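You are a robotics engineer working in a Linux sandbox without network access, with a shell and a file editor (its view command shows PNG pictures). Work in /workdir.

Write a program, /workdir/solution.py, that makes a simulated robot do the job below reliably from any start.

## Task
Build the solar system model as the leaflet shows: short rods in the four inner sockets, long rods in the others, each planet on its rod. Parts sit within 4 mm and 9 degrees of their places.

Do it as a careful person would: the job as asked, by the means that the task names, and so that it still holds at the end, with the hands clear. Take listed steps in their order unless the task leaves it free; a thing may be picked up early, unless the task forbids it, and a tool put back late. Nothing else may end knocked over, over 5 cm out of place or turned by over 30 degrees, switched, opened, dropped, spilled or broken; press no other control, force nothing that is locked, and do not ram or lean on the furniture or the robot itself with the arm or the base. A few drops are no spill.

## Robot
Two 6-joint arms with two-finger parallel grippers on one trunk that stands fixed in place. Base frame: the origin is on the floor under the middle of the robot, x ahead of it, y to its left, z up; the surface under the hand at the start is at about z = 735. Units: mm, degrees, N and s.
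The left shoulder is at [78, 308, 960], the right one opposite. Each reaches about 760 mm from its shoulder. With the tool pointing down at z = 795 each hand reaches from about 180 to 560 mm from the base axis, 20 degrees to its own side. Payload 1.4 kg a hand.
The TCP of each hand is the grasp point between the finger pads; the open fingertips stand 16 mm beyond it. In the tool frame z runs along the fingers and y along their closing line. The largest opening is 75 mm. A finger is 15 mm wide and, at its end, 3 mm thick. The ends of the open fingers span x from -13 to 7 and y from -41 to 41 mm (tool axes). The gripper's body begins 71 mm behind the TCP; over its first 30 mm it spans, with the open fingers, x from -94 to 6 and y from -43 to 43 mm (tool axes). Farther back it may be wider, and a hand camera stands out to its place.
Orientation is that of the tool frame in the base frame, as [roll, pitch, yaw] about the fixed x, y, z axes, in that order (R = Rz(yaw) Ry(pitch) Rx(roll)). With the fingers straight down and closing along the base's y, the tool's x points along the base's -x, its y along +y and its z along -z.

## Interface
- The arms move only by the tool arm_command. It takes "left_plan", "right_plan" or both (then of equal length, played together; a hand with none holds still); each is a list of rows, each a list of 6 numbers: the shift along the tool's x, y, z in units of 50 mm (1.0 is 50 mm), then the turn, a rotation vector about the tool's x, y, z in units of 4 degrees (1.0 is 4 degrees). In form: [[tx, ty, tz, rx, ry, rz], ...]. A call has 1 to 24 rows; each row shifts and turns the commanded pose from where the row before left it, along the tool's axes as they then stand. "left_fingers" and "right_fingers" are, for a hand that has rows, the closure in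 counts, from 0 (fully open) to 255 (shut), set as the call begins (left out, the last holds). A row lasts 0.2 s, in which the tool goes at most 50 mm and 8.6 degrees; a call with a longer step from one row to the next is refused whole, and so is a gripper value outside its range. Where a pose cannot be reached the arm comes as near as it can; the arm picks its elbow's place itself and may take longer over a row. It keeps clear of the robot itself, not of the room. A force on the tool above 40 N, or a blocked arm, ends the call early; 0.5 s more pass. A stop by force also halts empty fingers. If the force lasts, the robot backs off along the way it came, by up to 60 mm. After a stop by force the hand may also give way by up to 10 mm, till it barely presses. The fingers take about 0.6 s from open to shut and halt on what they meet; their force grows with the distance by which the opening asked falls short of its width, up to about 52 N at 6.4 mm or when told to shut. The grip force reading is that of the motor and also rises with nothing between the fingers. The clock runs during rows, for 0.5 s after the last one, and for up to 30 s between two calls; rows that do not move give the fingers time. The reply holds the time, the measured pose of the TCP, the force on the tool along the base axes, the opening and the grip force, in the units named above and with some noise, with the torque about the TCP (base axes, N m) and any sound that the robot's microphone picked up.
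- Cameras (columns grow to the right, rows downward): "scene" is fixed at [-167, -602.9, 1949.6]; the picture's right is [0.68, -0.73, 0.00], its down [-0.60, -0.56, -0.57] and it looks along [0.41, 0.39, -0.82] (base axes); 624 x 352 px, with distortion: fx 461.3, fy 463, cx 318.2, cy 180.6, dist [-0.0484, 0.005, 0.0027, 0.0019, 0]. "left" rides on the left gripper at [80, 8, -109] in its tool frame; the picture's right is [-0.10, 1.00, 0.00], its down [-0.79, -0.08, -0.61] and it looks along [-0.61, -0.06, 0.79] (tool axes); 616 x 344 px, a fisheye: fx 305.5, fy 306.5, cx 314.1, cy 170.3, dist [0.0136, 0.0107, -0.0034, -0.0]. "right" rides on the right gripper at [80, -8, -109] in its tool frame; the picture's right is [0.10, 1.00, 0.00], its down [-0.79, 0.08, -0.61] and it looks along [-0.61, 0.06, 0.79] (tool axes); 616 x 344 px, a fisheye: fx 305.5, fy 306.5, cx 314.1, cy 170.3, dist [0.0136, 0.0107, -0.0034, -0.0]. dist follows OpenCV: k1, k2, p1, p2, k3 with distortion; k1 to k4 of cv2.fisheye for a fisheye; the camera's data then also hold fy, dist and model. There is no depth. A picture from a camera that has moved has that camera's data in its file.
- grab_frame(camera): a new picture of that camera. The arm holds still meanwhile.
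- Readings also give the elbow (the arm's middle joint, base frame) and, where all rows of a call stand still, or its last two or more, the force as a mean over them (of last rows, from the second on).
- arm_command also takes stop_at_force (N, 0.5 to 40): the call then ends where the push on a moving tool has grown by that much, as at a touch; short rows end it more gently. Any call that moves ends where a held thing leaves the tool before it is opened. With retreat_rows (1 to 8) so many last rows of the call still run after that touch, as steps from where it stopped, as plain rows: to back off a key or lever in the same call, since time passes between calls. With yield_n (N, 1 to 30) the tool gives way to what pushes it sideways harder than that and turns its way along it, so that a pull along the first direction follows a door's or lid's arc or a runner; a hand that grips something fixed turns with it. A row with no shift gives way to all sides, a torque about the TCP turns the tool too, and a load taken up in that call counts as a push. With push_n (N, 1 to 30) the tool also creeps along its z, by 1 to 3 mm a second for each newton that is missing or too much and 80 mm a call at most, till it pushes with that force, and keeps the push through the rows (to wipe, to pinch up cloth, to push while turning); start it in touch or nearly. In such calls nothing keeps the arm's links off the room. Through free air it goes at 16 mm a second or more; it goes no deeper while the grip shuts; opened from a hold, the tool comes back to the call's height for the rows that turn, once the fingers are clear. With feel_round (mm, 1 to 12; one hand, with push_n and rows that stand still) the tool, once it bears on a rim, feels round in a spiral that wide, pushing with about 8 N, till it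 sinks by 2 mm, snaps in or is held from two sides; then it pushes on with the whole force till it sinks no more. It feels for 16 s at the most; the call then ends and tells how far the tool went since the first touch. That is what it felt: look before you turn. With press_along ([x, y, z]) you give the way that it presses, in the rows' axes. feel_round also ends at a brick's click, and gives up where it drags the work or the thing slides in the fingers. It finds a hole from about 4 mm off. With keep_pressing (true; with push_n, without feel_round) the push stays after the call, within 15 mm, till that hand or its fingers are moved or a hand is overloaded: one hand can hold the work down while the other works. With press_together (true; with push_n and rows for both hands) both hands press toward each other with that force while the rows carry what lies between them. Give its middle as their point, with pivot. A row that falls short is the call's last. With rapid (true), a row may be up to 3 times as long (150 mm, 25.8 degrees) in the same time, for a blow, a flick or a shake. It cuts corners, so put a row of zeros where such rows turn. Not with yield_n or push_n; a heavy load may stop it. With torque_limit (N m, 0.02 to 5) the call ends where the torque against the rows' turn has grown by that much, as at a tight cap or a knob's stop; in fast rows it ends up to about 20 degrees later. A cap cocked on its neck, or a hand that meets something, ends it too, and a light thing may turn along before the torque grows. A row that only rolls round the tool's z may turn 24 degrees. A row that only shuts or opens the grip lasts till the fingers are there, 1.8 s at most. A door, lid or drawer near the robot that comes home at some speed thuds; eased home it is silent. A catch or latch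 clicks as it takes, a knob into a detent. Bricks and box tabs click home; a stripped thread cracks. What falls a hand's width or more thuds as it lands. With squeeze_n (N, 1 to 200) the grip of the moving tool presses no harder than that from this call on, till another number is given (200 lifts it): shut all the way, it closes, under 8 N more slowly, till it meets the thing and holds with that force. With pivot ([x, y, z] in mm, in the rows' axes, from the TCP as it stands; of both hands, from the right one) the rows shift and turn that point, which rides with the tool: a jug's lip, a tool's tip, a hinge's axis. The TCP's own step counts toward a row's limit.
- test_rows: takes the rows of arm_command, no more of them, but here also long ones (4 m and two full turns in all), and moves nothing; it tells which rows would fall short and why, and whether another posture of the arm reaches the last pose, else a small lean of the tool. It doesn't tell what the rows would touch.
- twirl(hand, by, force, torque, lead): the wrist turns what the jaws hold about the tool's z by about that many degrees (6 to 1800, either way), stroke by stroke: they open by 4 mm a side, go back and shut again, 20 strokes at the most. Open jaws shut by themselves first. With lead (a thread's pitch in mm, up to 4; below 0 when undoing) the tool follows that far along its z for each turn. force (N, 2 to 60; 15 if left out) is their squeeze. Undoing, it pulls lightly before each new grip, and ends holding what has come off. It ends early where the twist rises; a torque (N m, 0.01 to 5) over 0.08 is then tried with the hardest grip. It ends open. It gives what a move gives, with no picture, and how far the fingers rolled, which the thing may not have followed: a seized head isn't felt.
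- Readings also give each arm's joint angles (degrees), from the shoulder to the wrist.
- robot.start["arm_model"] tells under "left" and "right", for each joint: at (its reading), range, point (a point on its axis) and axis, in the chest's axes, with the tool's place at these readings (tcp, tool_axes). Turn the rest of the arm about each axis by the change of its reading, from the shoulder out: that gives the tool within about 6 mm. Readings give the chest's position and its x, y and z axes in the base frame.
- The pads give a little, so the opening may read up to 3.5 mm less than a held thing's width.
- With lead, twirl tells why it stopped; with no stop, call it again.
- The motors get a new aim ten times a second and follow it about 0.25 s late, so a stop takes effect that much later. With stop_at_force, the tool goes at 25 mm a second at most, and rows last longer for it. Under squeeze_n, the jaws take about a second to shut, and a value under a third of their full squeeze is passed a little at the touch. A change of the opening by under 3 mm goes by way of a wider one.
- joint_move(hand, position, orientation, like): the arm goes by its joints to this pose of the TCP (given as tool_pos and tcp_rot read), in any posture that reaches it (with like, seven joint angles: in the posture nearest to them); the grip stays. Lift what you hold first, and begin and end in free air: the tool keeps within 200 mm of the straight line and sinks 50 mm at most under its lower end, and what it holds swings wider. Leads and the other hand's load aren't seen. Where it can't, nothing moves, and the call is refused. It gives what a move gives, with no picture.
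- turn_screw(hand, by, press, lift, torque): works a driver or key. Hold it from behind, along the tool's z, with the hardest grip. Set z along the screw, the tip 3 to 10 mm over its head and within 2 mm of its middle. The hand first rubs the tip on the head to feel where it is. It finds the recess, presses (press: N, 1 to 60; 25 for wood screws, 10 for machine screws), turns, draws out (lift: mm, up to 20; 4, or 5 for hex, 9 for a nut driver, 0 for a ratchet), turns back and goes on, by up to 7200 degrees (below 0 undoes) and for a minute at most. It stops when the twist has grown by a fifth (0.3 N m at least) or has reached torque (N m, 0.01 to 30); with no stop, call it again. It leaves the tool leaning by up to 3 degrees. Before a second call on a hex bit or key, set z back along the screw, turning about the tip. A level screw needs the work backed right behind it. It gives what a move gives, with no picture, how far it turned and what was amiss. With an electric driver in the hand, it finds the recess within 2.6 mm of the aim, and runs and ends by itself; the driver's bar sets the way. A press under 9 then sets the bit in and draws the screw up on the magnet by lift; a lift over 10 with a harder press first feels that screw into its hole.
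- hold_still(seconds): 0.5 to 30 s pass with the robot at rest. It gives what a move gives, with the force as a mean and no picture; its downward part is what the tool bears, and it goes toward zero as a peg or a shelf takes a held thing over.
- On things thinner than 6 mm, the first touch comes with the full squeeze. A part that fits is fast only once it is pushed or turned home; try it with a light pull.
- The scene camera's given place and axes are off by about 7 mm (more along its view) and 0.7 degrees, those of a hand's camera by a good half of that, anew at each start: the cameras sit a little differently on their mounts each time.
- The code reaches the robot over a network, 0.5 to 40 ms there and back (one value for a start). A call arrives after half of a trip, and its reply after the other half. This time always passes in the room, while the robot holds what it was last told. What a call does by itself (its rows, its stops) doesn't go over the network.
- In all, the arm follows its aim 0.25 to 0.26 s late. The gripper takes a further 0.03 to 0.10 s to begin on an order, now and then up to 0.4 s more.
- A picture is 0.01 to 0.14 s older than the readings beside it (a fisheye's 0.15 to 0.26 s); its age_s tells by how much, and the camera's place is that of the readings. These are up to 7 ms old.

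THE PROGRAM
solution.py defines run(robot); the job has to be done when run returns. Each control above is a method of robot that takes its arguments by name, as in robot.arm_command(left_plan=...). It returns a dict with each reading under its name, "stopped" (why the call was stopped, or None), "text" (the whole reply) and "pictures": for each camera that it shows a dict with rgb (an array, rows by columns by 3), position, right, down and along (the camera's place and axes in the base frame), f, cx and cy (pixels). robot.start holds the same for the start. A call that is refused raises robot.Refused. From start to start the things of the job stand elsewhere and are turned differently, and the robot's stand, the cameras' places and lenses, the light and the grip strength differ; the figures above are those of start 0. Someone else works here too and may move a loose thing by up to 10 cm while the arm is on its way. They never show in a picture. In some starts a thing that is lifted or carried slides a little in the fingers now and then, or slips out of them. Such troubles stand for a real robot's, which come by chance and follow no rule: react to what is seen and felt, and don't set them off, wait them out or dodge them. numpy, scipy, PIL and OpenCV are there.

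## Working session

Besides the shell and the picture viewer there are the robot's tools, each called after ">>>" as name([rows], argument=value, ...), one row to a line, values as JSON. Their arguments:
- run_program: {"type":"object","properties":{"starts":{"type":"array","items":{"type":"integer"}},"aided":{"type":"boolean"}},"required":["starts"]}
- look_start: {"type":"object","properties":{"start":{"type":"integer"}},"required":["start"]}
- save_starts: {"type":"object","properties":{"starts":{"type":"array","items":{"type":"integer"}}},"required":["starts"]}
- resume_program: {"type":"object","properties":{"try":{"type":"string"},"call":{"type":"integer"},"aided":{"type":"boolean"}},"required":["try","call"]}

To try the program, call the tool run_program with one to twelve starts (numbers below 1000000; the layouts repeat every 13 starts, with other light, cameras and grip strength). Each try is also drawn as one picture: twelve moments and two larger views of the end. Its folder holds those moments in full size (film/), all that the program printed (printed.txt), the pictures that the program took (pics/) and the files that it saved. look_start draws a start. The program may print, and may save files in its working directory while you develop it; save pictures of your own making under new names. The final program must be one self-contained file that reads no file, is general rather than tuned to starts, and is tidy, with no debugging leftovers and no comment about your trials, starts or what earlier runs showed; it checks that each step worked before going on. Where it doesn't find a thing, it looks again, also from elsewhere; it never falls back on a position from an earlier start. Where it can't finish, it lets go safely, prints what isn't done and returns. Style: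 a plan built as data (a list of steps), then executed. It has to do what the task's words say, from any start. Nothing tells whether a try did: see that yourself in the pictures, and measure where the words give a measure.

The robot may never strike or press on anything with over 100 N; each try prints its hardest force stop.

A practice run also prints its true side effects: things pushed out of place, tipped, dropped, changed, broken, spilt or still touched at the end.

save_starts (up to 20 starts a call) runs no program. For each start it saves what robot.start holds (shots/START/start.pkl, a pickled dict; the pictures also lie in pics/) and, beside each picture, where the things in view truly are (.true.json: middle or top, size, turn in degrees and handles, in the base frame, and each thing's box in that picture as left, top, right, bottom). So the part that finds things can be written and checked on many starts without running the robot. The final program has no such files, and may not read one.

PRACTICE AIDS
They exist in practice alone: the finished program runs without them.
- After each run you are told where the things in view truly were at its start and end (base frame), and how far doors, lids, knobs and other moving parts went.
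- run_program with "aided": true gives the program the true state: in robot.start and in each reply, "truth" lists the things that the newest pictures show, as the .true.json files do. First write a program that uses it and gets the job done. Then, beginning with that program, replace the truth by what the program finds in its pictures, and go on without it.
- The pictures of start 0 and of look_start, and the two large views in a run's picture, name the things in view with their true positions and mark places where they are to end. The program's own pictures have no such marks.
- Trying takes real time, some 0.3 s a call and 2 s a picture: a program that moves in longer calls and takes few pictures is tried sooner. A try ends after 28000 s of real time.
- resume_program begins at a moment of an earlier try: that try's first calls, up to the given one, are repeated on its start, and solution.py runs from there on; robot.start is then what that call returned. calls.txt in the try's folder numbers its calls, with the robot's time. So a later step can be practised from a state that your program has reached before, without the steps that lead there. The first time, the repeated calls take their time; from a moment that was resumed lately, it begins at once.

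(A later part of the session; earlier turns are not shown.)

View /workdir/v/s1302.png

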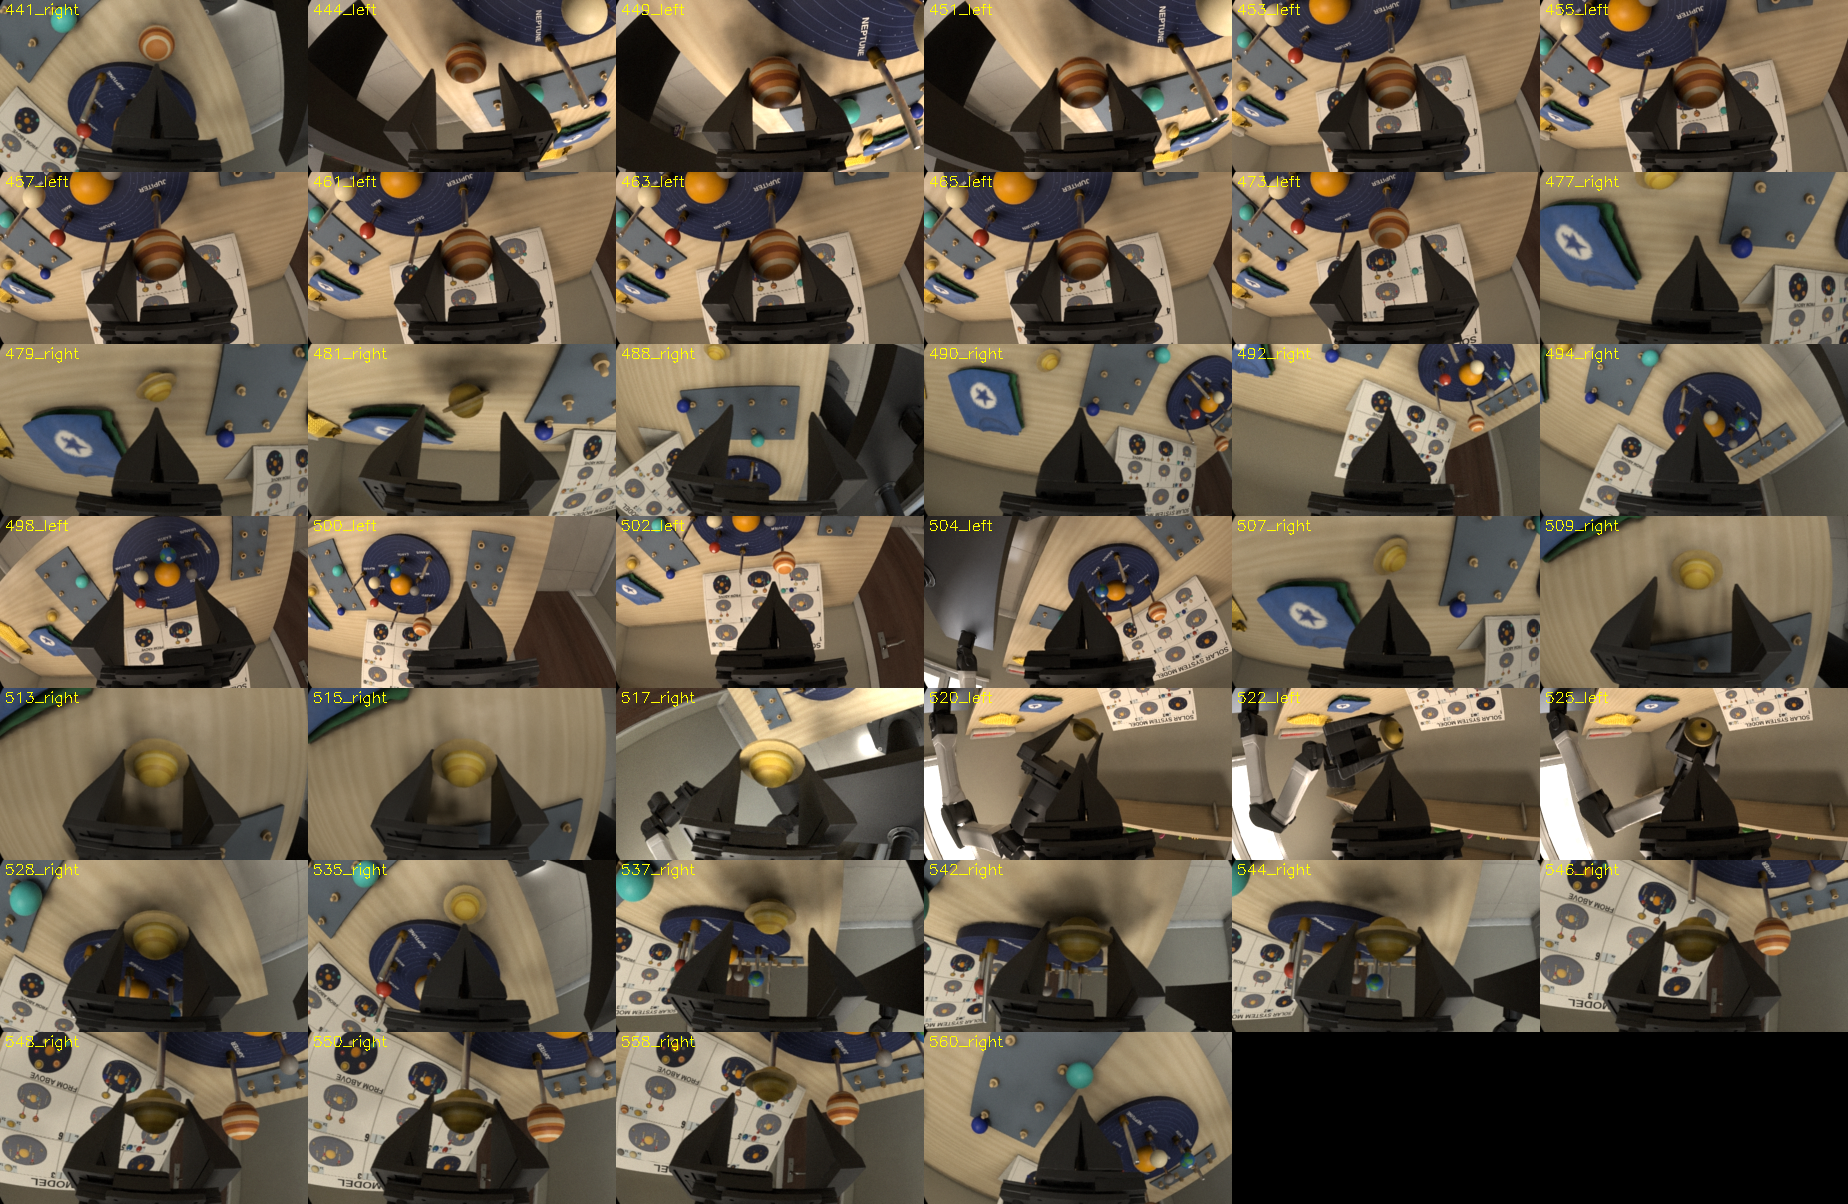

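View /workdir/v/s1301.png

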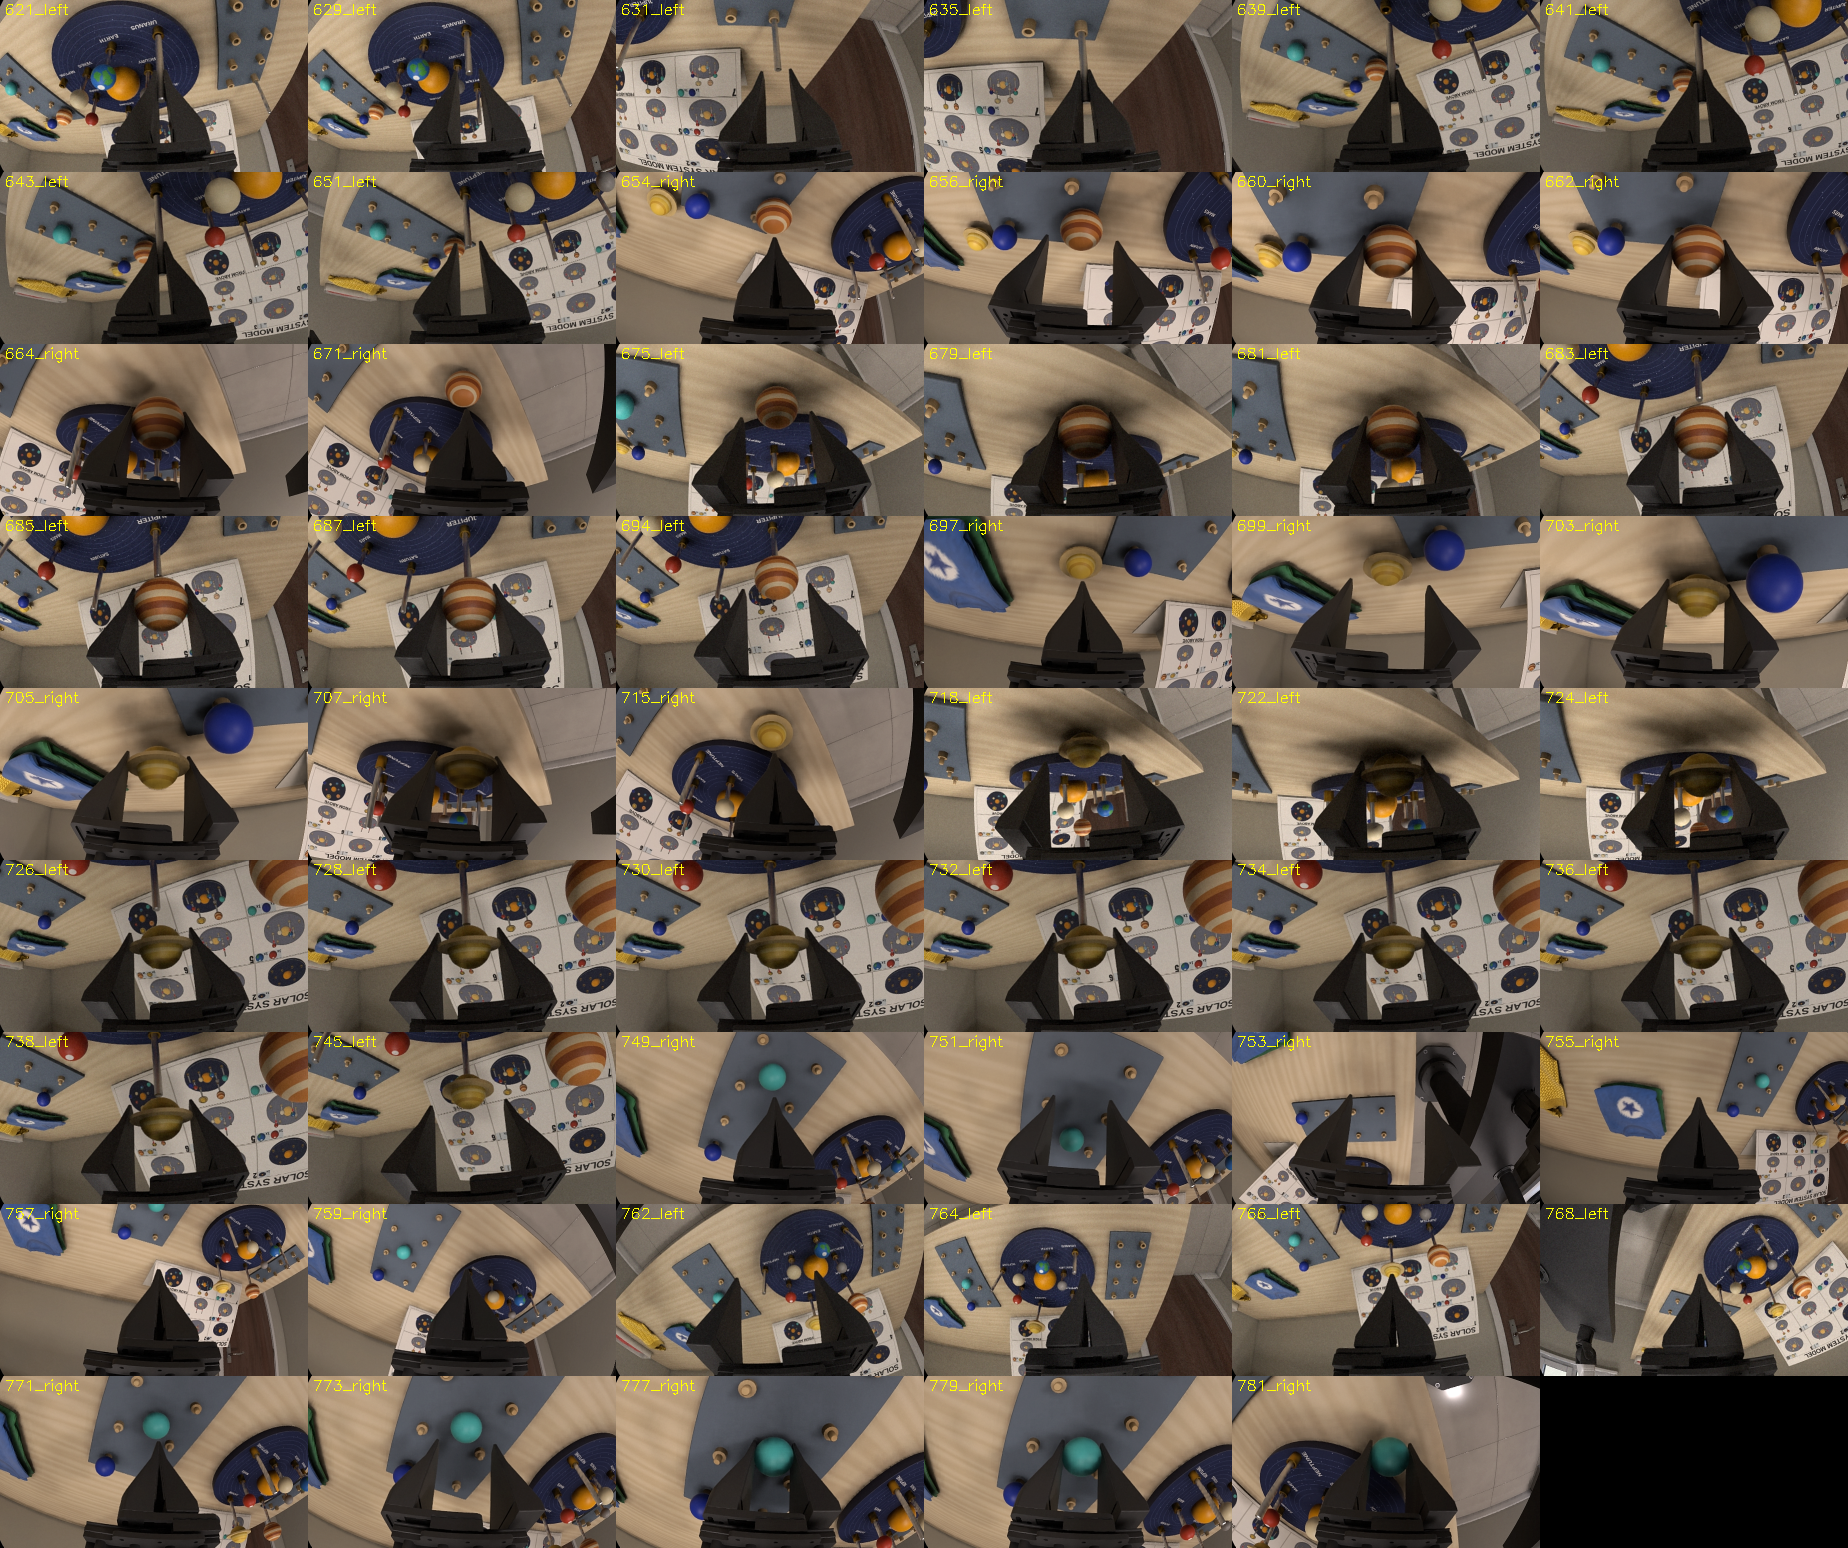

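```bash
cd /workdir; for s in 1301 1302; do tail -3 runs/029_start$s/calls.txt; ls runs/029_start$s/pics/*.png | xargs -n1 basename | sort -n | tail -4; done; cat runs/029_start1302/pics/$(ls runs/029_start1302/pics | sort -n | grep json | tail -1); ls runs/029_start1302/film; ls runs | tail -15; cat dev/lib.py | head -60
```

```text
786 1511.3 s grab_frame
787 1513.6 s arm_command
788 1518.8 s arm_command
833_right.png
841_right.png
844_left.png
847_right.png
580 1047.6 s grab_frame
581 1050.0 s arm_command
582 1054.5 s arm_command
620_right.png
628_right.png
632_left.png
635_right.png
{"position": [370.2, -39.6, 972.5], "right": [-0.7772, 0.6286, -0.0287], "down": [0.3175, 0.431, 0.8446], "along": [0.5432, 0.6474, -0.5346], "f": 305.5, "cx": 314.1, "cy": 170.3, "fy": 306.5, "dist": [0.0136, 0.0107, -0.0034, -0.0], "model": "fisheye", "age_s": 0.21}00_0s.png
01_55s.png
02_92s.png
03_132s.png
04_188s.png
05_263s.png
06_330s.png
07_456s.png
08_637s.png
09_791s.png
10_932s.png
11_1055s.png
028_start118
028_start120
028_start123
029_start1300
029_start1301
029_start1302
029_start1303
029_start1304
029_start1305
029_start1306
029_start1307
029_start1308
029_start1309
029_start1310
029_start1311
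import glob,pickle,sys,os
_g=globals()
for f in sorted(glob.glob('/workdir/src/[a-y]_*.py')):
    exec(compile(open(f).read(),f,'exec'),_g)
np.set_printoptions(precision=2,suppress=True,linewidth=170)
def load(p): return pickle.load(open(p,'rb'))
def show(pic,pts,s=2,gain=1.3,cols=((0,255,0),(0,0,255),(255,0,255),(255,255,0))):
    im=cv2.resize(np.clip(pic.rgb[...,::-1]*gain,0,255).astype('uint8'),None,fx=s,fy=s,interpolation=cv2.INTER_CUBIC)
    for P,c in zip(pts,cols):
        for p in np.asarray(P).reshape(-1,2):
            if np.all(np.abs(p)<5000): cv2.circle(im,tuple(int(round(v)) for v in ((p+0.5)*s-0.5)*16),16,c,-1,cv2.LINE_AA,4)
    return im
def grid(ims,cols,out='/workdir/v/a.png'):
    ims=list(ims)
    while len(ims)%cols: ims.append(ims[0]*0)
    cv2.imwrite(out,np.vstack([np.hstack(ims[i:i+cols]) for i in range(0,len(ims),cols)]))
def plot(series,w=300,h=220,title='',lim=None):
    im=np.full((h,w,3),255,'uint8'); A=np.concatenate([np.column_stack(s[:2]) for s in series]); lo,hi=A.min(0),A.max(0)
    if lim is not None: lo,hi=np.array(lim[0],float),np.array(lim[1],float)
    f=lambda p:tuple(int(v) for v in ((p[0]-lo[0])/(hi[0]-lo[0]+1e-9)*(w-20)+10,h-10-(p[1]-lo[1])/(hi[1]-lo[1]+1e-9)*(h-30)))
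    cv2.line(im,f((lo[0],0)),f((hi[0],0)),(200,200,200));cv2.line(im,f((0,lo[1])),f((0,hi[1])),(200,200,200))
    for s,c in zip(series,((0,0,255),(255,0,0),(0,160,0),(0,0,0),(255,0,255),(0,160,255))):
        for p in zip(*s[:2]): cv2.circle(im,f(p),2,c,-1)
    cv2.putText(im,f'{title} x{lo[0]:.1f}..{hi[0]:.1f} y{lo[1]:.1f}..{hi[1]:.1f}',(4,12),0,.4,(0,0,0)); cv2.rectangle(im,(0,0),(w-1,h-1),(0,0,0)); return im
SURVEYS=sorted(glob.glob('/workdir/runs/00[78]_start*/log.pkl'),key=lambda f:int(f.split('start')[1].split('/')[0])%13)
def readpose(r,h): return frame(from_euler(r[h+'_tcp_rot']),r[h+'_tool_pos'])
TN={'small grey':'Mercury','cream':'Venus','blue and green':'Earth','red':'Mars','striped orange':'Jupiter','ringed yellow':'Saturn','teal':'Uranus','dark blue':'Neptune'}
def tname(t): return TN.get(t['name'].replace(' planet',''),t['name'])
```

```bash
cd /workdir; cat src/f_things.py | head -150; grep -n "^def \|^class " src/i_parts.py src/j_finding.py src/g_world.py src/a_geometry.py src/b_edges.py
```

```text
# ---------------------------------------------------------------- the things of the job

WOOD = np.array([170.0, 150.0, 120.0])
SOCKETS = {"Mercury": (-11.84, 54.88), "Venus": (-43.03, -50.43), "Earth": (-73.77, 19.18), "Mars": (28.68, -81.60),
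           "Jupiter": (66.16, 71.67), "Saturn": (101.64, -38.40), "Uranus": (-75.00, 91.65),
           "Neptune": (-38.46, -121.57)}
SHELF_FRONT, SHELF_LOW, SHELF_TOP = 163.0, 785.0, 864.0


def at(xy, z):
    return np.array([xy[0], xy[1], z], float)


def ramp(value, zero, one):
    return np.clip((value - zero) / (one - zero), 0, 1)


def corner_distance(a, b):
    """The distance from a corner's region, given the distances from its two sides."""
    return np.where((a > 0) & (b > 0), np.hypot(a, b), np.maximum(a, b))


class View(Picture):
    """A picture of a hand's camera, balanced so that the table has its usual colour."""

    def __init__(self, data, hand):
        super().__init__(data)
        self.hand, self.width = hand.name, hand.width
        self.read = self.given @ inv(hand.given_mount)
        self.raw = self.rgb
        self.prepare(hand.balance, hand.estimate.mount[hand.name])

    def prepare(self, balance, mount):
        self.rgb = (self.raw * balance).astype(np.float32)
        smooth = cv2.GaussianBlur(self.rgb, (0, 0), 0.7)
        self.warmth, self.green = np.moveaxis(chroma(smooth), -1, 0).copy()
        self.light = np.log((smooth.mean(2) + 6) / np.float32(WOOD.mean() + 6))
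        self.blocked = hand_mask(self, mount, self.width)
        self._grain = None

    def grain(self):
        """The direction across the edges at each pixel, as a vector of the doubled angle; 0 where there are none."""
        if self._grain is None:
            logs = np.log(self.rgb + 12)
            logs = cv2.GaussianBlur(3 * logs - 2 * logs.mean(2, keepdims=True), (0, 0), 0.9)
            gx, gy = (cv2.Sobel(logs, -1, *order) / 8 for order in ((1, 0), (0, 1)))
            xx, yy, xy = (cv2.GaussianBlur(m.mean(2), (0, 0), 1.2) for m in (gx * gx, gy * gy, gx * gy))
            self._grain = np.dstack([xx - yy, 2 * xy]) / (xx + yy + np.float32(0.012) ** 2)[..., None]
        return self._grain

    def streaks(self):
        """The grain on thin strips alone."""
        logs = cv2.GaussianBlur(np.log(self.rgb + 12), (0, 0), 1.2)
        disc = cv2.getStructuringElement(cv2.MORPH_ELLIPSE, (13, 13))
        thin = cv2.morphologyEx(logs, cv2.MORPH_CLOSE, disc) - cv2.morphologyEx(logs, cv2.MORPH_OPEN, disc)
        return self.grain() * ramp(thin.max(2), 0.05, 0.3)[..., None]

    def covered(self, solids):
        """An image that is 1 where the hand or one of these capsules shows."""
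        mask = self.blocked.copy()
        for a, b, radius in solids:
            ends = self.project(np.array([a, b]))
            if self.inside(ends, -60).all():
                width = 2 * self.focal[0] * (radius + 2) / max(norm(b - self.pose[:3, 3]), 30)
                cv2.line(mask, *np.int32(np.round(ends)).tolist(), 1, int(width) + 1)
        return mask

    def cool(self):
        return -self.warmth / 0.4

    def navy(self):
        return ramp(self.warmth, -0.15, -0.4) * ramp(self.light, -0.3, -0.6)

    def slate(self):
        return ramp(self.warmth, 0.1, -0.1) * ramp(self.warmth, -0.65, -0.45) * ramp(self.green, -0.08, -0.02)

    def orange(self):
        return ramp(self.warmth, 0.8, 1.3)

    def white(self):
        return ramp(self.warmth, 0.3, 0.18) * ramp(self.light, -0.3, -0.05)


class Base:
    """The disc with the sun and the eight sockets."""

    name, yaws = "base", [0]
    RADIUS, TOP, SOCKET_TOP, SOCKET_RADIUS = 140.0, 17.3, 33.6, 7.25
    SUN, SUN_RADIUS = np.array([0.0, 0.0, 30.0]), 32.0
    likeness = staticmethod(View.cool)
    footprint = circle(np.zeros(3), UP, RADIUS, 16).points

    def patches(self):
        """Points where a colour is expected (weight over 0) or not expected, for the first search."""
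        def ring(*radii):
            return np.vstack([circle(np.zeros(3), UP, radius, 24).points for radius in radii])
        return [(View.navy, self.TOP, ring(65, 95, 120), 0.45), (View.navy, self.TOP, ring(165), -0.3),
                (View.orange, 35, ring(8, 18), 0.25)]

    def outline(self, eye, sockets=True):
        sun = ball_outline(eye, self.SUN, self.SUN_RADIUS, 60, 9).flipped()
        edges = [circle(UP * self.TOP, UP, self.RADIUS, 200, 8), sun[sun.points[:, 2] > self.TOP]]
        for i, xy in enumerate(SOCKETS.values() if sockets else ()):
            post = post_outline(eye, at(xy, self.TOP), at(xy, self.SOCKET_TOP), self.SOCKET_RADIUS, 24, 5, i)
            edges += [edge.flipped() for edge in post]
        return joined(edges)

    def solids(self):
        return [(self.SUN, self.SUN, self.SUN_RADIUS - 0.5)] + [
            (at(xy, self.TOP), at(xy, self.SOCKET_TOP - 5), self.SOCKET_RADIUS - 0.5) for xy in SOCKETS.values()]

    def gaps(self, p):
        """How far points lie beside it and above it."""
        return np.hypot(p[..., 0], p[..., 1]) - self.RADIUS, p[..., 2] - self.TOP


class Board:
    """A flat board with eight wooden posts on it."""

    TOP, yaws = 8.0, range(-90, 90, 4)
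    likeness = staticmethod(View.cool)

    def __init__(self, name, half, places, posts):
        self.name, self.half, self.posts = name, np.array(half), posts
        self.places = list(itertools.product(*places))
        self.footprint = np.array([at(self.half * signs, 0) for signs in itertools.product((1, -1), repeat=2)])

    def patches(self):
        def border(by):
            x, y = self.half + by
            return np.array([(a * x, b * y, 0) for a in np.linspace(-1, 1, 11) for b in np.linspace(-1, 1, 5)
                             if abs(a) == 1 or abs(b) == 1])
        return [(View.slate, self.TOP, np.vstack([border(-8), border(-45)]), 0.55),
                (View.slate, self.TOP, border(12), -0.45)]

    def outline(self, eye):
        edges = []
        for k, way in enumerate(np.array([[1.0, 0, 0], [-1, 0, 0], [0, 1, 0], [0, -1, 0]])):
            out, length = self.half[k // 2], self.half[1 - k // 2]
            middle, along = way * out + UP * (0 if eye @ way > out else self.TOP), np.cross(UP, way) * (length - 2)
            edges.append(segment(middle - along, middle + along, way, int(length / 5), 8 + k))
        low, high, radius = self.posts[0]
        for i, xy in enumerate(self.places):
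            post = post_outline(eye, at(xy, low), at(xy, high), radius, 20, int((high - low) / 4), i)
            edges += [edge.flipped() for edge in post[:3 if len(self.posts) == 1 else 2]]
        return joined(edges)

    def solids(self):
src/i_parts.py:5:class Seat:
src/i_parts.py:15:class Part:
src/i_parts.py:54:class Rod(Part):
src/i_parts.py:89:class Planet(Part):
src/i_parts.py:144:def kit():
src/j_finding.py:5:def floor_under(world, points, fixtures=FIXTURES):
src/j_finding.py:17:def behind_shelf(eyes, points):
src/j_finding.py:23:def in_sight(view, points, solids, margin=8):
src/j_finding.py:30:def doubled(directions):
src/j_finding.py:35:def spokes_of(view, planet, middles):
src/j_finding.py:44:def shading(view, planet, middles):
src/j_finding.py:57:def ball_scores(view, planet, middles):
src/j_finding.py:71:def patchy(view, part, middle):
src/j_finding.py:81:def edge_match(view, pose, outline, shifts=np.zeros((1, 3)), masked=True):
src/j_finding.py:92:def fit_part(world, view, part, pose, spread):
src/j_finding.py:117:def agreed(fits, pose, spread, slack, sight=np.zeros(3)):
src/j_finding.py:132:def measure_part(world, views, part, middle, axis):
src/j_finding.py:146:def check_part(world, view, part, mm):
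src/j_finding.py:162:def ring_axis(world, views, planet, middle):
src/j_finding.py:180:def search_planet(world, views, planet, cell=4.0):
src/j_finding.py:205:def streak_scores(views, solids, rod, middles, axes):
src/j_finding.py:218:def search_rod(world, views, earlier, rod):
src/j_finding.py:245:def tallness(world, views, seat):
src/j_finding.py:255:def follow_planet(world, view, planet, doubt, upright):
src/j_finding.py:267:def follow_rod(world, view, rod):
src/j_finding.py:278:def sight_of(world, view, planet, mm):
src/j_finding.py:285:def hole_scores(planet, sight, axes, hand_width):
src/j_finding.py:312:def find_hole(planet, sights, hand_width):
src/g_world.py:5:class World:
src/a_geometry.py:17:def unit(v):
src/a_geometry.py:22:def norm(v):
src/a_geometry.py:26:def rot(v):
src/a_geometry.py:31:def rotvec(R):
src/a_geometry.py:39:def turn(axis, degrees):
src/a_geometry.py:43:def angle(a, b):
src/a_geometry.py:47:def swing(a, b):
src/a_geometry.py:52:def across(a):
src/a_geometry.py:58:def basis(axis):
src/a_geometry.py:62:def frame(R, p):
src/a_geometry.py:68:def inv(T):
src/a_geometry.py:72:def carry(T, points):
src/a_geometry.py:76:def shifted(T, d):
src/a_geometry.py:80:def nudged(T, d):
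src/a_geometry.py:85:def gap(A, B):
src/a_geometry.py:90:def spread_of(mm, degrees, axes=np.eye(3)):
src/a_geometry.py:97:def from_euler(angles):
src/a_geometry.py:101:def aimed(yaw, pitch, roll=0.0):
src/a_geometry.py:106:class Picture:
src/b_edges.py:5:class Outline:
src/b_edges.py:24:def joined(outlines):
src/b_edges.py:29:def circle(middle, axis, radius, count, part=0):
src/b_edges.py:36:def segment(a, b, outward, count, part=0):
src/b_edges.py:42:def ball_outline(eye, middle, radius, count, part=0):
src/b_edges.py:48:def post_outline(eye, foot, top, radius, round_count, side_count, part=0):
src/b_edges.py:67:def hidden(eye, points, solids):
src/b_edges.py:81:def find_edges(picture, to_camera, outline, reach, likeness=None, blocked=None):
src/b_edges.py:120:def pixel_slopes(picture, P, normals):
src/b_edges.py:126:class Fit:
src/b_edges.py:139:def fit_pose(picture, guess, spread, outline_of, reaches, likeness=None, blocked=None):
src/b_edges.py:166:def chroma(rgb):
```

```bash
cd /workdir; sed -n 100,150p src/a_geometry.py; sed -n 78,175p src/b_edges.py; sed -n 85,175p src/i_parts.py; sed -n 88,116p src/j_finding.py
```

```text
def aimed(yaw, pitch, roll=0.0):
    """Tool axes: fingers down, leaned forward by pitch towards the heading yaw, rolled about the fingers."""
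    return turn(UP, yaw) @ turn([0, 1, 0], -pitch) @ np.diag([-1.0, 1.0, -1.0]) @ turn(UP, roll)


class Picture:
    """A picture of a fisheye camera, with its lens and its pose."""

    def __init__(self, data):
        self.rgb = np.asarray(data["rgb"], np.float32)
        self.size = np.array(self.rgb.shape[1::-1])
        self.focal = np.array([data["f"], data["fy"]], float)
        self.middle = np.array([data["cx"], data["cy"]], float)
        self.dist = np.asarray(data["dist"], float)
        u, _, vt = np.linalg.svd(np.column_stack([data["right"], data["down"], data["along"]]))
        self.given = frame(u @ vt, data["position"])
        self.pose = self.given

    def pixels(self, points):
        """Pixels of points in the camera's axes."""
        P, k = np.asarray(points, float), self.dist
        r = np.maximum(np.hypot(P[..., 0], P[..., 1]), 1e-9)
        theta = np.minimum(np.arctan2(r, P[..., 2]), 1.6)
        t = theta * theta
        bent = theta * (1 + t * (k[0] + t * (k[1] + t * (k[2] + t * k[3]))))
        return P[..., :2] * (bent / r)[..., None] * self.focal + self.middle

    def project(self, points):
        """Pixels of points of the room."""
        return self.pixels(carry(inv(self.pose), points))

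    def inside(self, pixels, margin=0):
        return np.all((pixels >= margin) & (pixels <= self.size - 1 - margin), axis=-1)

    def sample(self, pixels, image=None):
        image = self.rgb if image is None else image
        flat = np.asarray(pixels, np.float32).reshape(-1, 2)
        grid = np.pad(flat, ((0, 256 - len(flat) % 256), (0, 0))).reshape(-1, 256, 2)
        out = cv2.remap(image, grid, None, cv2.INTER_LINEAR, borderMode=cv2.BORDER_REPLICATE)
        return out.reshape(-1, *image.shape[2:])[:len(flat)].reshape(np.shape(pixels)[:-1] + image.shape[2:])
    return mask


def find_edges(picture, to_camera, outline, reach, likeness=None, blocked=None):
    """Looks along the normal of each outline point for the edge in the picture.

    likeness is an image that is 1 inside the outline and 0 outside. Returns the outline points that
    found an edge, the edges' pixels, their normals, and how many points were in view.
    """
    P = carry(to_camera, outline.points)
    R = to_camera[:3, :3]
    at = picture.pixels(P)
    along = unit(picture.pixels(P + 0.2 * outline.tangents @ R.T) - at)
    normal = np.stack([-along[:, 1], along[:, 0]], 1)
    side = np.sum(normal * (picture.pixels(P + 0.2 * outline.outward @ R.T) - at), 1)
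    normal *= np.where(side < 0, -1, 1)[:, None]
    keep = picture.inside(at, 3) & (P[:, 2] > 5)
    if blocked is not None and len(at):
        keep &= picture.sample(at, blocked) < 0.5
    outline, at, along, normal, side = outline[keep], at[keep], along[keep], normal[keep], side[keep]
    if not len(at):
        return outline, at, normal, 0
    s = np.arange(-reach - 3, reach + 3.01, 0.5)
    line = at[:, None] + s[None, :, None] * normal[:, None]
    colours = sum(picture.sample(line + k * along[:, None]) for k in (-0.8, 0, 0.8)) / 3
    slope = np.linalg.norm(ndimage.gaussian_filter1d(colours, 1.4, axis=1, order=1), axis=2) * 2
    score = slope / (slope + 6.0)
    if likeness is not None:
        like = ndimage.uniform_filter1d(picture.sample(line, likeness), 3, axis=1)
        score *= np.clip(np.roll(like, 5, 1) - np.roll(like, -5, 1) + 9 * (side == 0)[:, None], 0, 1)
    peak = (slope >= np.roll(slope, 1, 1)) & (slope > np.roll(slope, -1, 1)) & (np.abs(s) <= reach)
    score = score * peak * picture.inside(line, 2)
    if blocked is not None:
        score = score * (picture.sample(line, blocked) < 0.5)
    best = np.argmax(score * np.exp(-0.5 * (s / (1.2 * reach)) ** 2), 1).clip(1, len(s) - 2)
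    n = np.arange(len(at))
    a, b, c = slope[n, best - 1], slope[n, best], slope[n, best + 1]
    offset = s[best] + 0.25 * (c - a) / np.maximum(2 * b - a - c, 1e-6)
    good = score[n, best] > 0.15
    return outline[good], (at + offset[:, None] * normal)[good], normal[good], len(at)


def pixel_slopes(picture, P, normals):
    """How far each point's image moves along its normal as the point moves in the camera's axes."""
    at = picture.pixels(P)
    return np.stack([np.sum((picture.pixels(P + 0.05 * e) - at) * normals, 1) / 0.05 for e in np.eye(3)], 1)


class Fit:
    """A thing's pose in the camera's axes, what the edges tell about it, and how many of them agree."""

    def __init__(self, pose, seen=0, parts=(), information=None, pull=None):
        self.pose, self.seen, self.parts = pose, seen, np.asarray(parts, int)
        self.information = np.zeros((6, 6)) if information is None else information
        self.pull = np.zeros(6) if pull is None else pull
        self.hits = len(self.parts)
        self.share = self.hits / max(seen, 1)
        self.good = self.hits >= 25 and self.share >= 0.55
        self.match = 0.0


def fit_pose(picture, guess, spread, outline_of, reaches, likeness=None, blocked=None):
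    """Fits a thing's pose in the camera's axes to the edges in a picture.

    spread is the covariance of the guess (as a nudge), outline_of gives the thing's outline for an
    eye in the thing's own axes, and reaches are the search distances of the rounds, in pixels.
    """
    pose, prior = guess, np.linalg.inv(spread)
    fit = Fit(pose)
    for reach in reaches:
        found, pixels, normals, seen = find_edges(picture, pose, outline_of(inv(pose)[:3, 3]), reach,
                                                  likeness, blocked)
        if len(found) < 4:
            return Fit(pose, seen)
        width = max(0.7, reach / 2)
        for scale in (2 * width, width, width, width):
            P = carry(pose, found.points)
            miss = np.sum((pixels - picture.pixels(P)) * normals, 1)
            slopes = pixel_slopes(picture, P, normals)
            J = np.hstack([slopes, np.cross(P - pose[:3, 3], slopes)])
            w = (1 + (miss / scale) ** 2) ** -2 / scale ** 2
            information, pull = J.T @ (J * w[:, None]), J.T @ (w * miss)
            step = np.linalg.solve(information + prior, pull + prior @ gap(guess, pose))
            pose = nudged(pose, step)
        fit = Fit(pose, seen, found.part[np.abs(miss) < 1.0], information, pull - information @ step)
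    return fit


def chroma(rgb):
    """Colour without its brightness."""
    logs = np.log(np.asarray(rgb, np.float32) + 6.0)
    return np.stack([logs[..., 0] - logs[..., 2], logs[..., 1] - 0.5 * (logs[..., 0] + logs[..., 2])], -1)
        edges = post_outline(eye, -UP * self.drop, UP * self.drop, self.radius, 20, int(self.length / 2))
        return joined([Outline(e.points, e.tangents, e.outward, part) for part, e in enumerate(edges)])


class Planet(Part):
    """A ball with a flat, in which the hole for the rod is; drop is the flat's distance from the middle.

    Each of its colours is the middle and the spread of warmth, green and light. Up to the tilt steady, in degrees,
    it falls back on its flat.
    """

    FLAT, HOLE, SURE, AIM_BACK = 7.0, 4.5, 0.45, 0.7
    depth, hover, lying = 11.0, 29.0, False

    def __init__(self, name, radius, *colours, ring=0.0):
        super().__init__(name)
        self.radius, self.colours, self.ring = radius, colours, ring
        self.drop = math.sqrt(radius ** 2 - self.FLAT ** 2)
        self.width, self.level_grip = 2 * max(radius, ring), ring > 0
        self.sway, self.steady = 6.0 if ring else 0.1, math.asin(self.FLAT / radius) / DEGREE - 2

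    def capsules(self, middle, axis):
        rim = circle(middle, axis, self.ring - 2, 12).points if self.ring else np.zeros((0, 3))
        return [(middle, middle, self.radius)] + [(a, b, 2.5) for a, b in zip(rim, np.roll(rim, 1, 0))]

    def held_middle(self, axis):
        depth = max(19.5 - self.drop, 2.0)
        return np.array([0.4 * depth - 2.5, 0.0, depth])

    def height(self, tilt):
        """How high its middle lies when it rests with this tilt, in degrees."""
        a = np.asarray(tilt) * DEGREE
        ball = self.radius * np.cos(np.maximum(math.asin(self.FLAT / self.radius) - a, 0))
        return np.maximum(ball, self.ring * np.sin(a) + 1.25 * np.abs(np.cos(a)))

    def likeness(self, view):
        channels = (view.warmth, view.green, view.light)
        far = np.min([sum(((c - m) / s) ** 2 for c, m, s in zip(channels, *colour)) for colour in self.colours], 0)
        return np.float32(1 / (1 + (far / 6) ** 2))

    def outline(self, eye):
        ball = ball_outline(eye, np.zeros(3), self.radius, 72)
        ball = ball[ball.points[:, 2] > -self.drop]
        if not self.ring:
            return ball
        rim = joined(post_outline(eye, -UP * 1.25, UP * 1.25, self.ring, 100, 0, 1))
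        share = eye[2] / (eye[2] - ball.points[:, 2:])
        behind = (share[:, 0] < 1) & (np.linalg.norm(eye + share * (ball.points - eye), axis=1) < self.ring + 2)
        seam = circle(UP * math.copysign(1.25, eye[2]), UP, self.radius, 60)
        return joined([ball[~behind], seam[np.sum((eye - seam.points) * seam.points, 1) > 0],
                       rim[~hidden(eye, rim.points, [(np.zeros(3), np.zeros(3), self.radius + 1)])]])


ROD_LENGTHS = {"short rod": 60.0, "long rod": 95.0}
HOLDERS = [Seat(RACK, xy, RACK.TOP) for xy in RACK.places]
PEGS = [Seat(TRAY, xy, TRAY.posts[0][1]) for xy in TRAY.places]
ROD_SEATS = {name: Seat(BASE, xy, BASE.SOCKET_TOP - Rod.depth) for name, xy in SOCKETS.items()}


def kit():
    rods = [Rod(name, length) for name, length in ROD_LENGTHS.items() for _ in range(4)]
    planets = [Planet("Mercury", 12.0, ((0.14, 0.01, -0.40), (0.09, 0.025, 0.35))),
               Planet("Venus", 15.5, ((0.31, 0.072, 0.10), (0.06, 0.018, 0.30))),
               Planet("Earth", 16.0, ((-0.80, 0.09, -0.55), (0.28, 0.07, 0.45)),
                      ((-0.05, 0.50, -0.65), (0.17, 0.20, 0.45))),
               Planet("Mars", 13.5, ((1.20, -0.28, -0.62), (0.35, 0.10, 0.45))),
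               Planet("Jupiter", 25.0, ((0.92, 0.075, -0.45), (0.26, 0.05, 0.55)),
                      ((1.05, -0.04, -0.85), (0.20, 0.035, 0.50))),
               Planet("Saturn", 20.0, ((0.95, 0.30, -0.15), (0.20, 0.07, 0.40)), ring=29.0),
               Planet("Uranus", 18.5, ((-0.61, 0.38, -0.27), (0.15, 0.06, 0.40))),
               Planet("Neptune", 18.0, ((-0.95, -0.31, -0.65), (0.22, 0.06, 0.45)))]
    return rods, {planet.name: planet for planet in planets}
    seen = view.inside(moved, 2) & (masked * view.sample(moved, view.blocked) < 0.5)
    return np.sum(np.sum(view.sample(moved, view.grain()) * normals, -1) * seen, 1) / (seen.sum(1) + 5)


def fit_part(world, view, part, pose, spread):
    """Fits a part's outline to a picture. The poses, the fit's too, and the spread are in the room's axes.

    The outline is first slid across the line of sight, as far as its spread allows, on to the best edges.
    """
    solids = [(carry(inv(pose), a), carry(inv(pose), b), radius) for a, b, radius in world.solids([part])]

    def outline_of(eye):
        edges = part.outline(eye)
        return edges[~hidden(eye, edges.points, solids)]

    ways = np.array(across(pose[:3, 3] - view.pose[:3, 3]))
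    variances, directions = np.linalg.eigh(ways @ spread[:3, :3] @ ways.T)
    steps = np.mgrid[-2:2:23j, -2:2:23j].reshape(2, -1).T
    shifts = steps @ (directions * np.sqrt(variances)).T @ ways
    match = edge_match(view, pose, outline_of(carry(inv(pose), view.pose[:3, 3])), shifts)
    guess = shifted(pose, shifts[np.argmax(match - 0.01 * np.sum(steps ** 2, 1))])
    R = np.kron(np.eye(2), view.pose[:3, :3])
    reaches = (5, 3, 2, 2) if np.trace(spread[3:, 3:]) > 0.002 else (3, 2, 2)
    fit = fit_pose(view, inv(view.pose) @ guess, R.T @ spread @ R, outline_of, reaches, None, view.blocked)
    found = Fit(view.pose @ fit.pose, fit.seen, fit.parts, R @ fit.information @ R.T, R @ fit.pull)
    found.match = edge_match(view, found.pose, outline_of(inv(fit.pose)[:3, 3]))[0]
    return found
```

```bash
cd /workdir; cat src/g_world.py; grep -n "def calibrate" -A28 src/h_hand.py
```

```text
# ---------------------------------------------------------------- what is known of the table

class World:
    """The fixtures (in the estimate) and the loose parts, and how pictures update them."""

    def __init__(self, estimate):
        self.estimate = estimate
        self.parts, self.hands = [], {}

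    def axes(self, name):
        """The pose of something that can bear a part: a hand, a fixture or the table."""
        if name in self.hands:
            return self.hands[name].pose
        return np.eye(4) if name == "table" else self.estimate.fixture(name)

    def fixtures(self):
        return [(f, self.estimate.fixture(f.name)) for f in FIXTURES if self.estimate.knows(f.name)]

    def solids(self, without=()):
        """Everything that stands up from the table, as capsules."""
        solids = [(carry(T, a), carry(T, b), radius) for f, T in self.fixtures() for a, b, radius in f.solids()]
        for part in self.parts:
            if part not in without:
                solids += part.solids(self)
        return solids

    def place(self, view):
        view.pose = self.estimate.true_tool(view.hand, view.read)[0] @ self.estimate.mount[view.hand]
        return view

    def search(self, views, fixture, cell=5.0):
        """The likeliest place of a fixture on the table by its colours, and how well they match (1 at best)."""
        xs, ys = np.arange(0, 1050, cell), np.arange(-750, 750, cell)
        grid = np.stack(np.meshgrid(xs, ys, indexing="ij"), -1)
        layers = []
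        for colour, z, points, weight in fixture.patches():
            total, count = np.zeros((2, len(xs), len(ys)), np.float32)
            for view in views:
                pixels = self.place(view).project(np.dstack([grid, np.full(grid.shape[:2], TABLE + z)]))
                seen = view.inside(pixels, 1) & (view.sample(pixels, view.blocked) < 0.5)
                total += seen * (2 * view.sample(pixels, colour(view)) - 1)
                count += seen
            layers.append((np.pad(total / np.maximum(count, 1), 60) * (weight / len(points)), points))
        best = (-1.0, None)
        for yaw in fixture.yaws:
            score = np.zeros(grid.shape[:2], np.float32)
            for layer, points in layers:
                for i, j in np.round((points @ turn(UP, yaw).T)[:, :2] / cell).astype(int) + 60:
                    score += layer[i:i + len(xs), j:j + len(ys)]
            i, j = np.unravel_index(np.argmax(score), score.shape)
            if score[i, j] > best[0]:
                best = (float(score[i, j]), frame(turn(UP, yaw), [xs[i], ys[j], TABLE]))
        return best

    def locate(self, fixture, views):
        """Finds a fixture anew in these pictures. Returns whether it was found."""
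        if fixture is not BASE:
            self.estimate.put(fixture.name, self.search(views, fixture)[1], 10, 3.5)
            return any([self.track(view, fixture).good for view in views])
        found = False
        hits = [(*self.search([view], BASE), view) for view in views]
        for _, pose, view in sorted(hits, key=lambda hit: (hit[2].hand == "left", -hit[0])):
            if not found:
                self.estimate.put(BASE.name, pose)
            found |= self.track(view, BASE, anew=not found).good
        return found

    def fit(self, view, fixture, guess, spread, reaches, **shape):
        """Fits the outline of a fixture and the rods that stand in it, as far as nothing hides it, to a picture."""
        to_own = inv(self.estimate.fixture(fixture.name))
        solids = [(carry(to_own, a), carry(to_own, b), radius) for a, b, radius in self.solids()]
        rods = [part for part in self.parts if isinstance(part, Rod) and part.bearer == fixture.name and part.seat]

        def outline_of(eye):
            edges = [fixture.outline(eye, **shape)]
            for rod in rods:
                edges += [Outline(edge.points, edge.tangents, 0.0, 12) for edge in post_outline(
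                    eye, rod.middle - UP * (rod.drop - 22), rod.middle + UP * rod.drop, rod.radius, 12, 8)[1:]]
            outline = joined(edges)
            return outline[~hidden(eye, outline.points, solids)]

        return fit_pose(view, guess, spread, outline_of, reaches, fixture.likeness(view), view.blocked)

    def turn_base(self, view, pose):
        """Turns the base about its middle till its sockets lie on the brass spots of the picture."""
        turns = [frame(turn(UP, yaw), np.zeros(3)) for yaw in np.arange(0, 360, 1.5)]
        spots = np.vstack([circle(at(xy, 28), UP, 4, 6).points for xy in SOCKETS.values()])
        pixels = view.pixels(np.array([carry(pose @ T, spots) for T in turns]))
        brass = view.sample(pixels, ramp(view.warmth, 0.0, 0.5)) * view.inside(pixels) * (
            view.sample(pixels, view.blocked) < 0.5)
        return pose @ turns[np.argmax(brass.sum(1))]

    def track(self, view, fixture, anew=False):
        """Corrects the estimate by a fixture's edges in a picture, if they fit well. Returns the fit."""
        self.estimate.moved(view.hand, view.read)
        guess, H = self.estimate.expected(view.hand, view.read, fixture.name)
        spread = 2 * H @ self.estimate.P @ H.T + np.diag([1.0] * 3 + [0.3 * DEGREE] * 3) ** 2
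        points = fixture.outline(inv(guess)[:3, 3]).points[::10]
        points = carry(guess, points)[view.inside(view.pixels(carry(guess, points)))]
        if not len(points):
            return Fit(guess)
        moves = np.concatenate([np.tile(np.eye(3), (len(points), 1, 1)),
                                np.cross(np.eye(3), (points - guess[:3, 3])[:, None]).transpose(0, 2, 1)], 2)
        doubt = np.sqrt(np.einsum("nij,jk,nik->n", moves, spread, moves)) / np.linalg.norm(points, axis=1)
        widest = np.clip(1.5 * view.focal[0] * np.median(doubt), 6, 24)
        reaches = [reach for reach in (24, 16, 12, 8, 6, 4, 3, 2) if reach <= widest]
        if anew and fixture is BASE:
            guess = self.turn_base(view, self.fit(view, BASE, guess, spread, reaches, sockets=False).pose)
            reaches = (6, 4, 3, 2)
        fit = self.fit(view, fixture, guess, spread, reaches)
        if fit.good:
            if anew:
                self.estimate.put(fixture.name, self.place(view).pose @ fit.pose)
            self.estimate.update(view.hand, view.read, fixture.name, fit)
        self.place(view)
        return fit
37:    def calibrate(self, views):
38-        """Learns from these views how the camera sits beside the fingers and what colour cast it has."""
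39-        spread = np.diag([3.5, 2.5, 5.0] + [0.3 * DEGREE] * 3) ** 2
40-        nominal = inv(self.given_mount)
41-        prior, pose = np.linalg.inv(spread), nominal
42-        for reaches in ((20, 14, 10, 8, 6, 4, 3, 2), (4, 3, 2)):
43-            information, pull = prior, np.zeros(6)
44-            for view in views:
45-                dark = -np.log(cv2.GaussianBlur(view.raw, (0, 0), 0.7).max(2) + 10) / 0.6
46-                fit = fit_pose(view, pose, spread, lambda eye: finger_outline(view.width), reaches, dark)
47-                if fit.share > 0.6:
48-                    information = information + fit.information
49-                    pull = pull + fit.pull + fit.information @ gap(fit.pose, nominal)
50-            pose = nudged(nominal, np.linalg.solve(information, pull))
51-        self.estimate.mount[self.name] = inv(pose)
52-        table = np.mgrid[300:700:8.0, -600:350:8.0, TABLE:TABLE + 1].reshape(3, -1).T
53-        colours = np.vstack([view.sample(pixels[view.inside(pixels)], view.raw) for view in views
54-                             for pixels in [view.project(table)] if view.inside(pixels).any()])
55-        self.balance = WOOD / np.median(colours[colours.sum(1) > np.median(colours.sum(1))], 0)
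56-        for view in views:
57-            view.prepare(self.balance, inv(pose))
58-
59-    def look(self):
60-        view = View(self.robot.grab_frame(camera=self.name)["pictures"][self.name], self)
61-        self.read, self.q = view.read, self.chain.solve(view.read)
62-        return view
63-
64-    def take(self, reply):
65-        self.reply = reply
```

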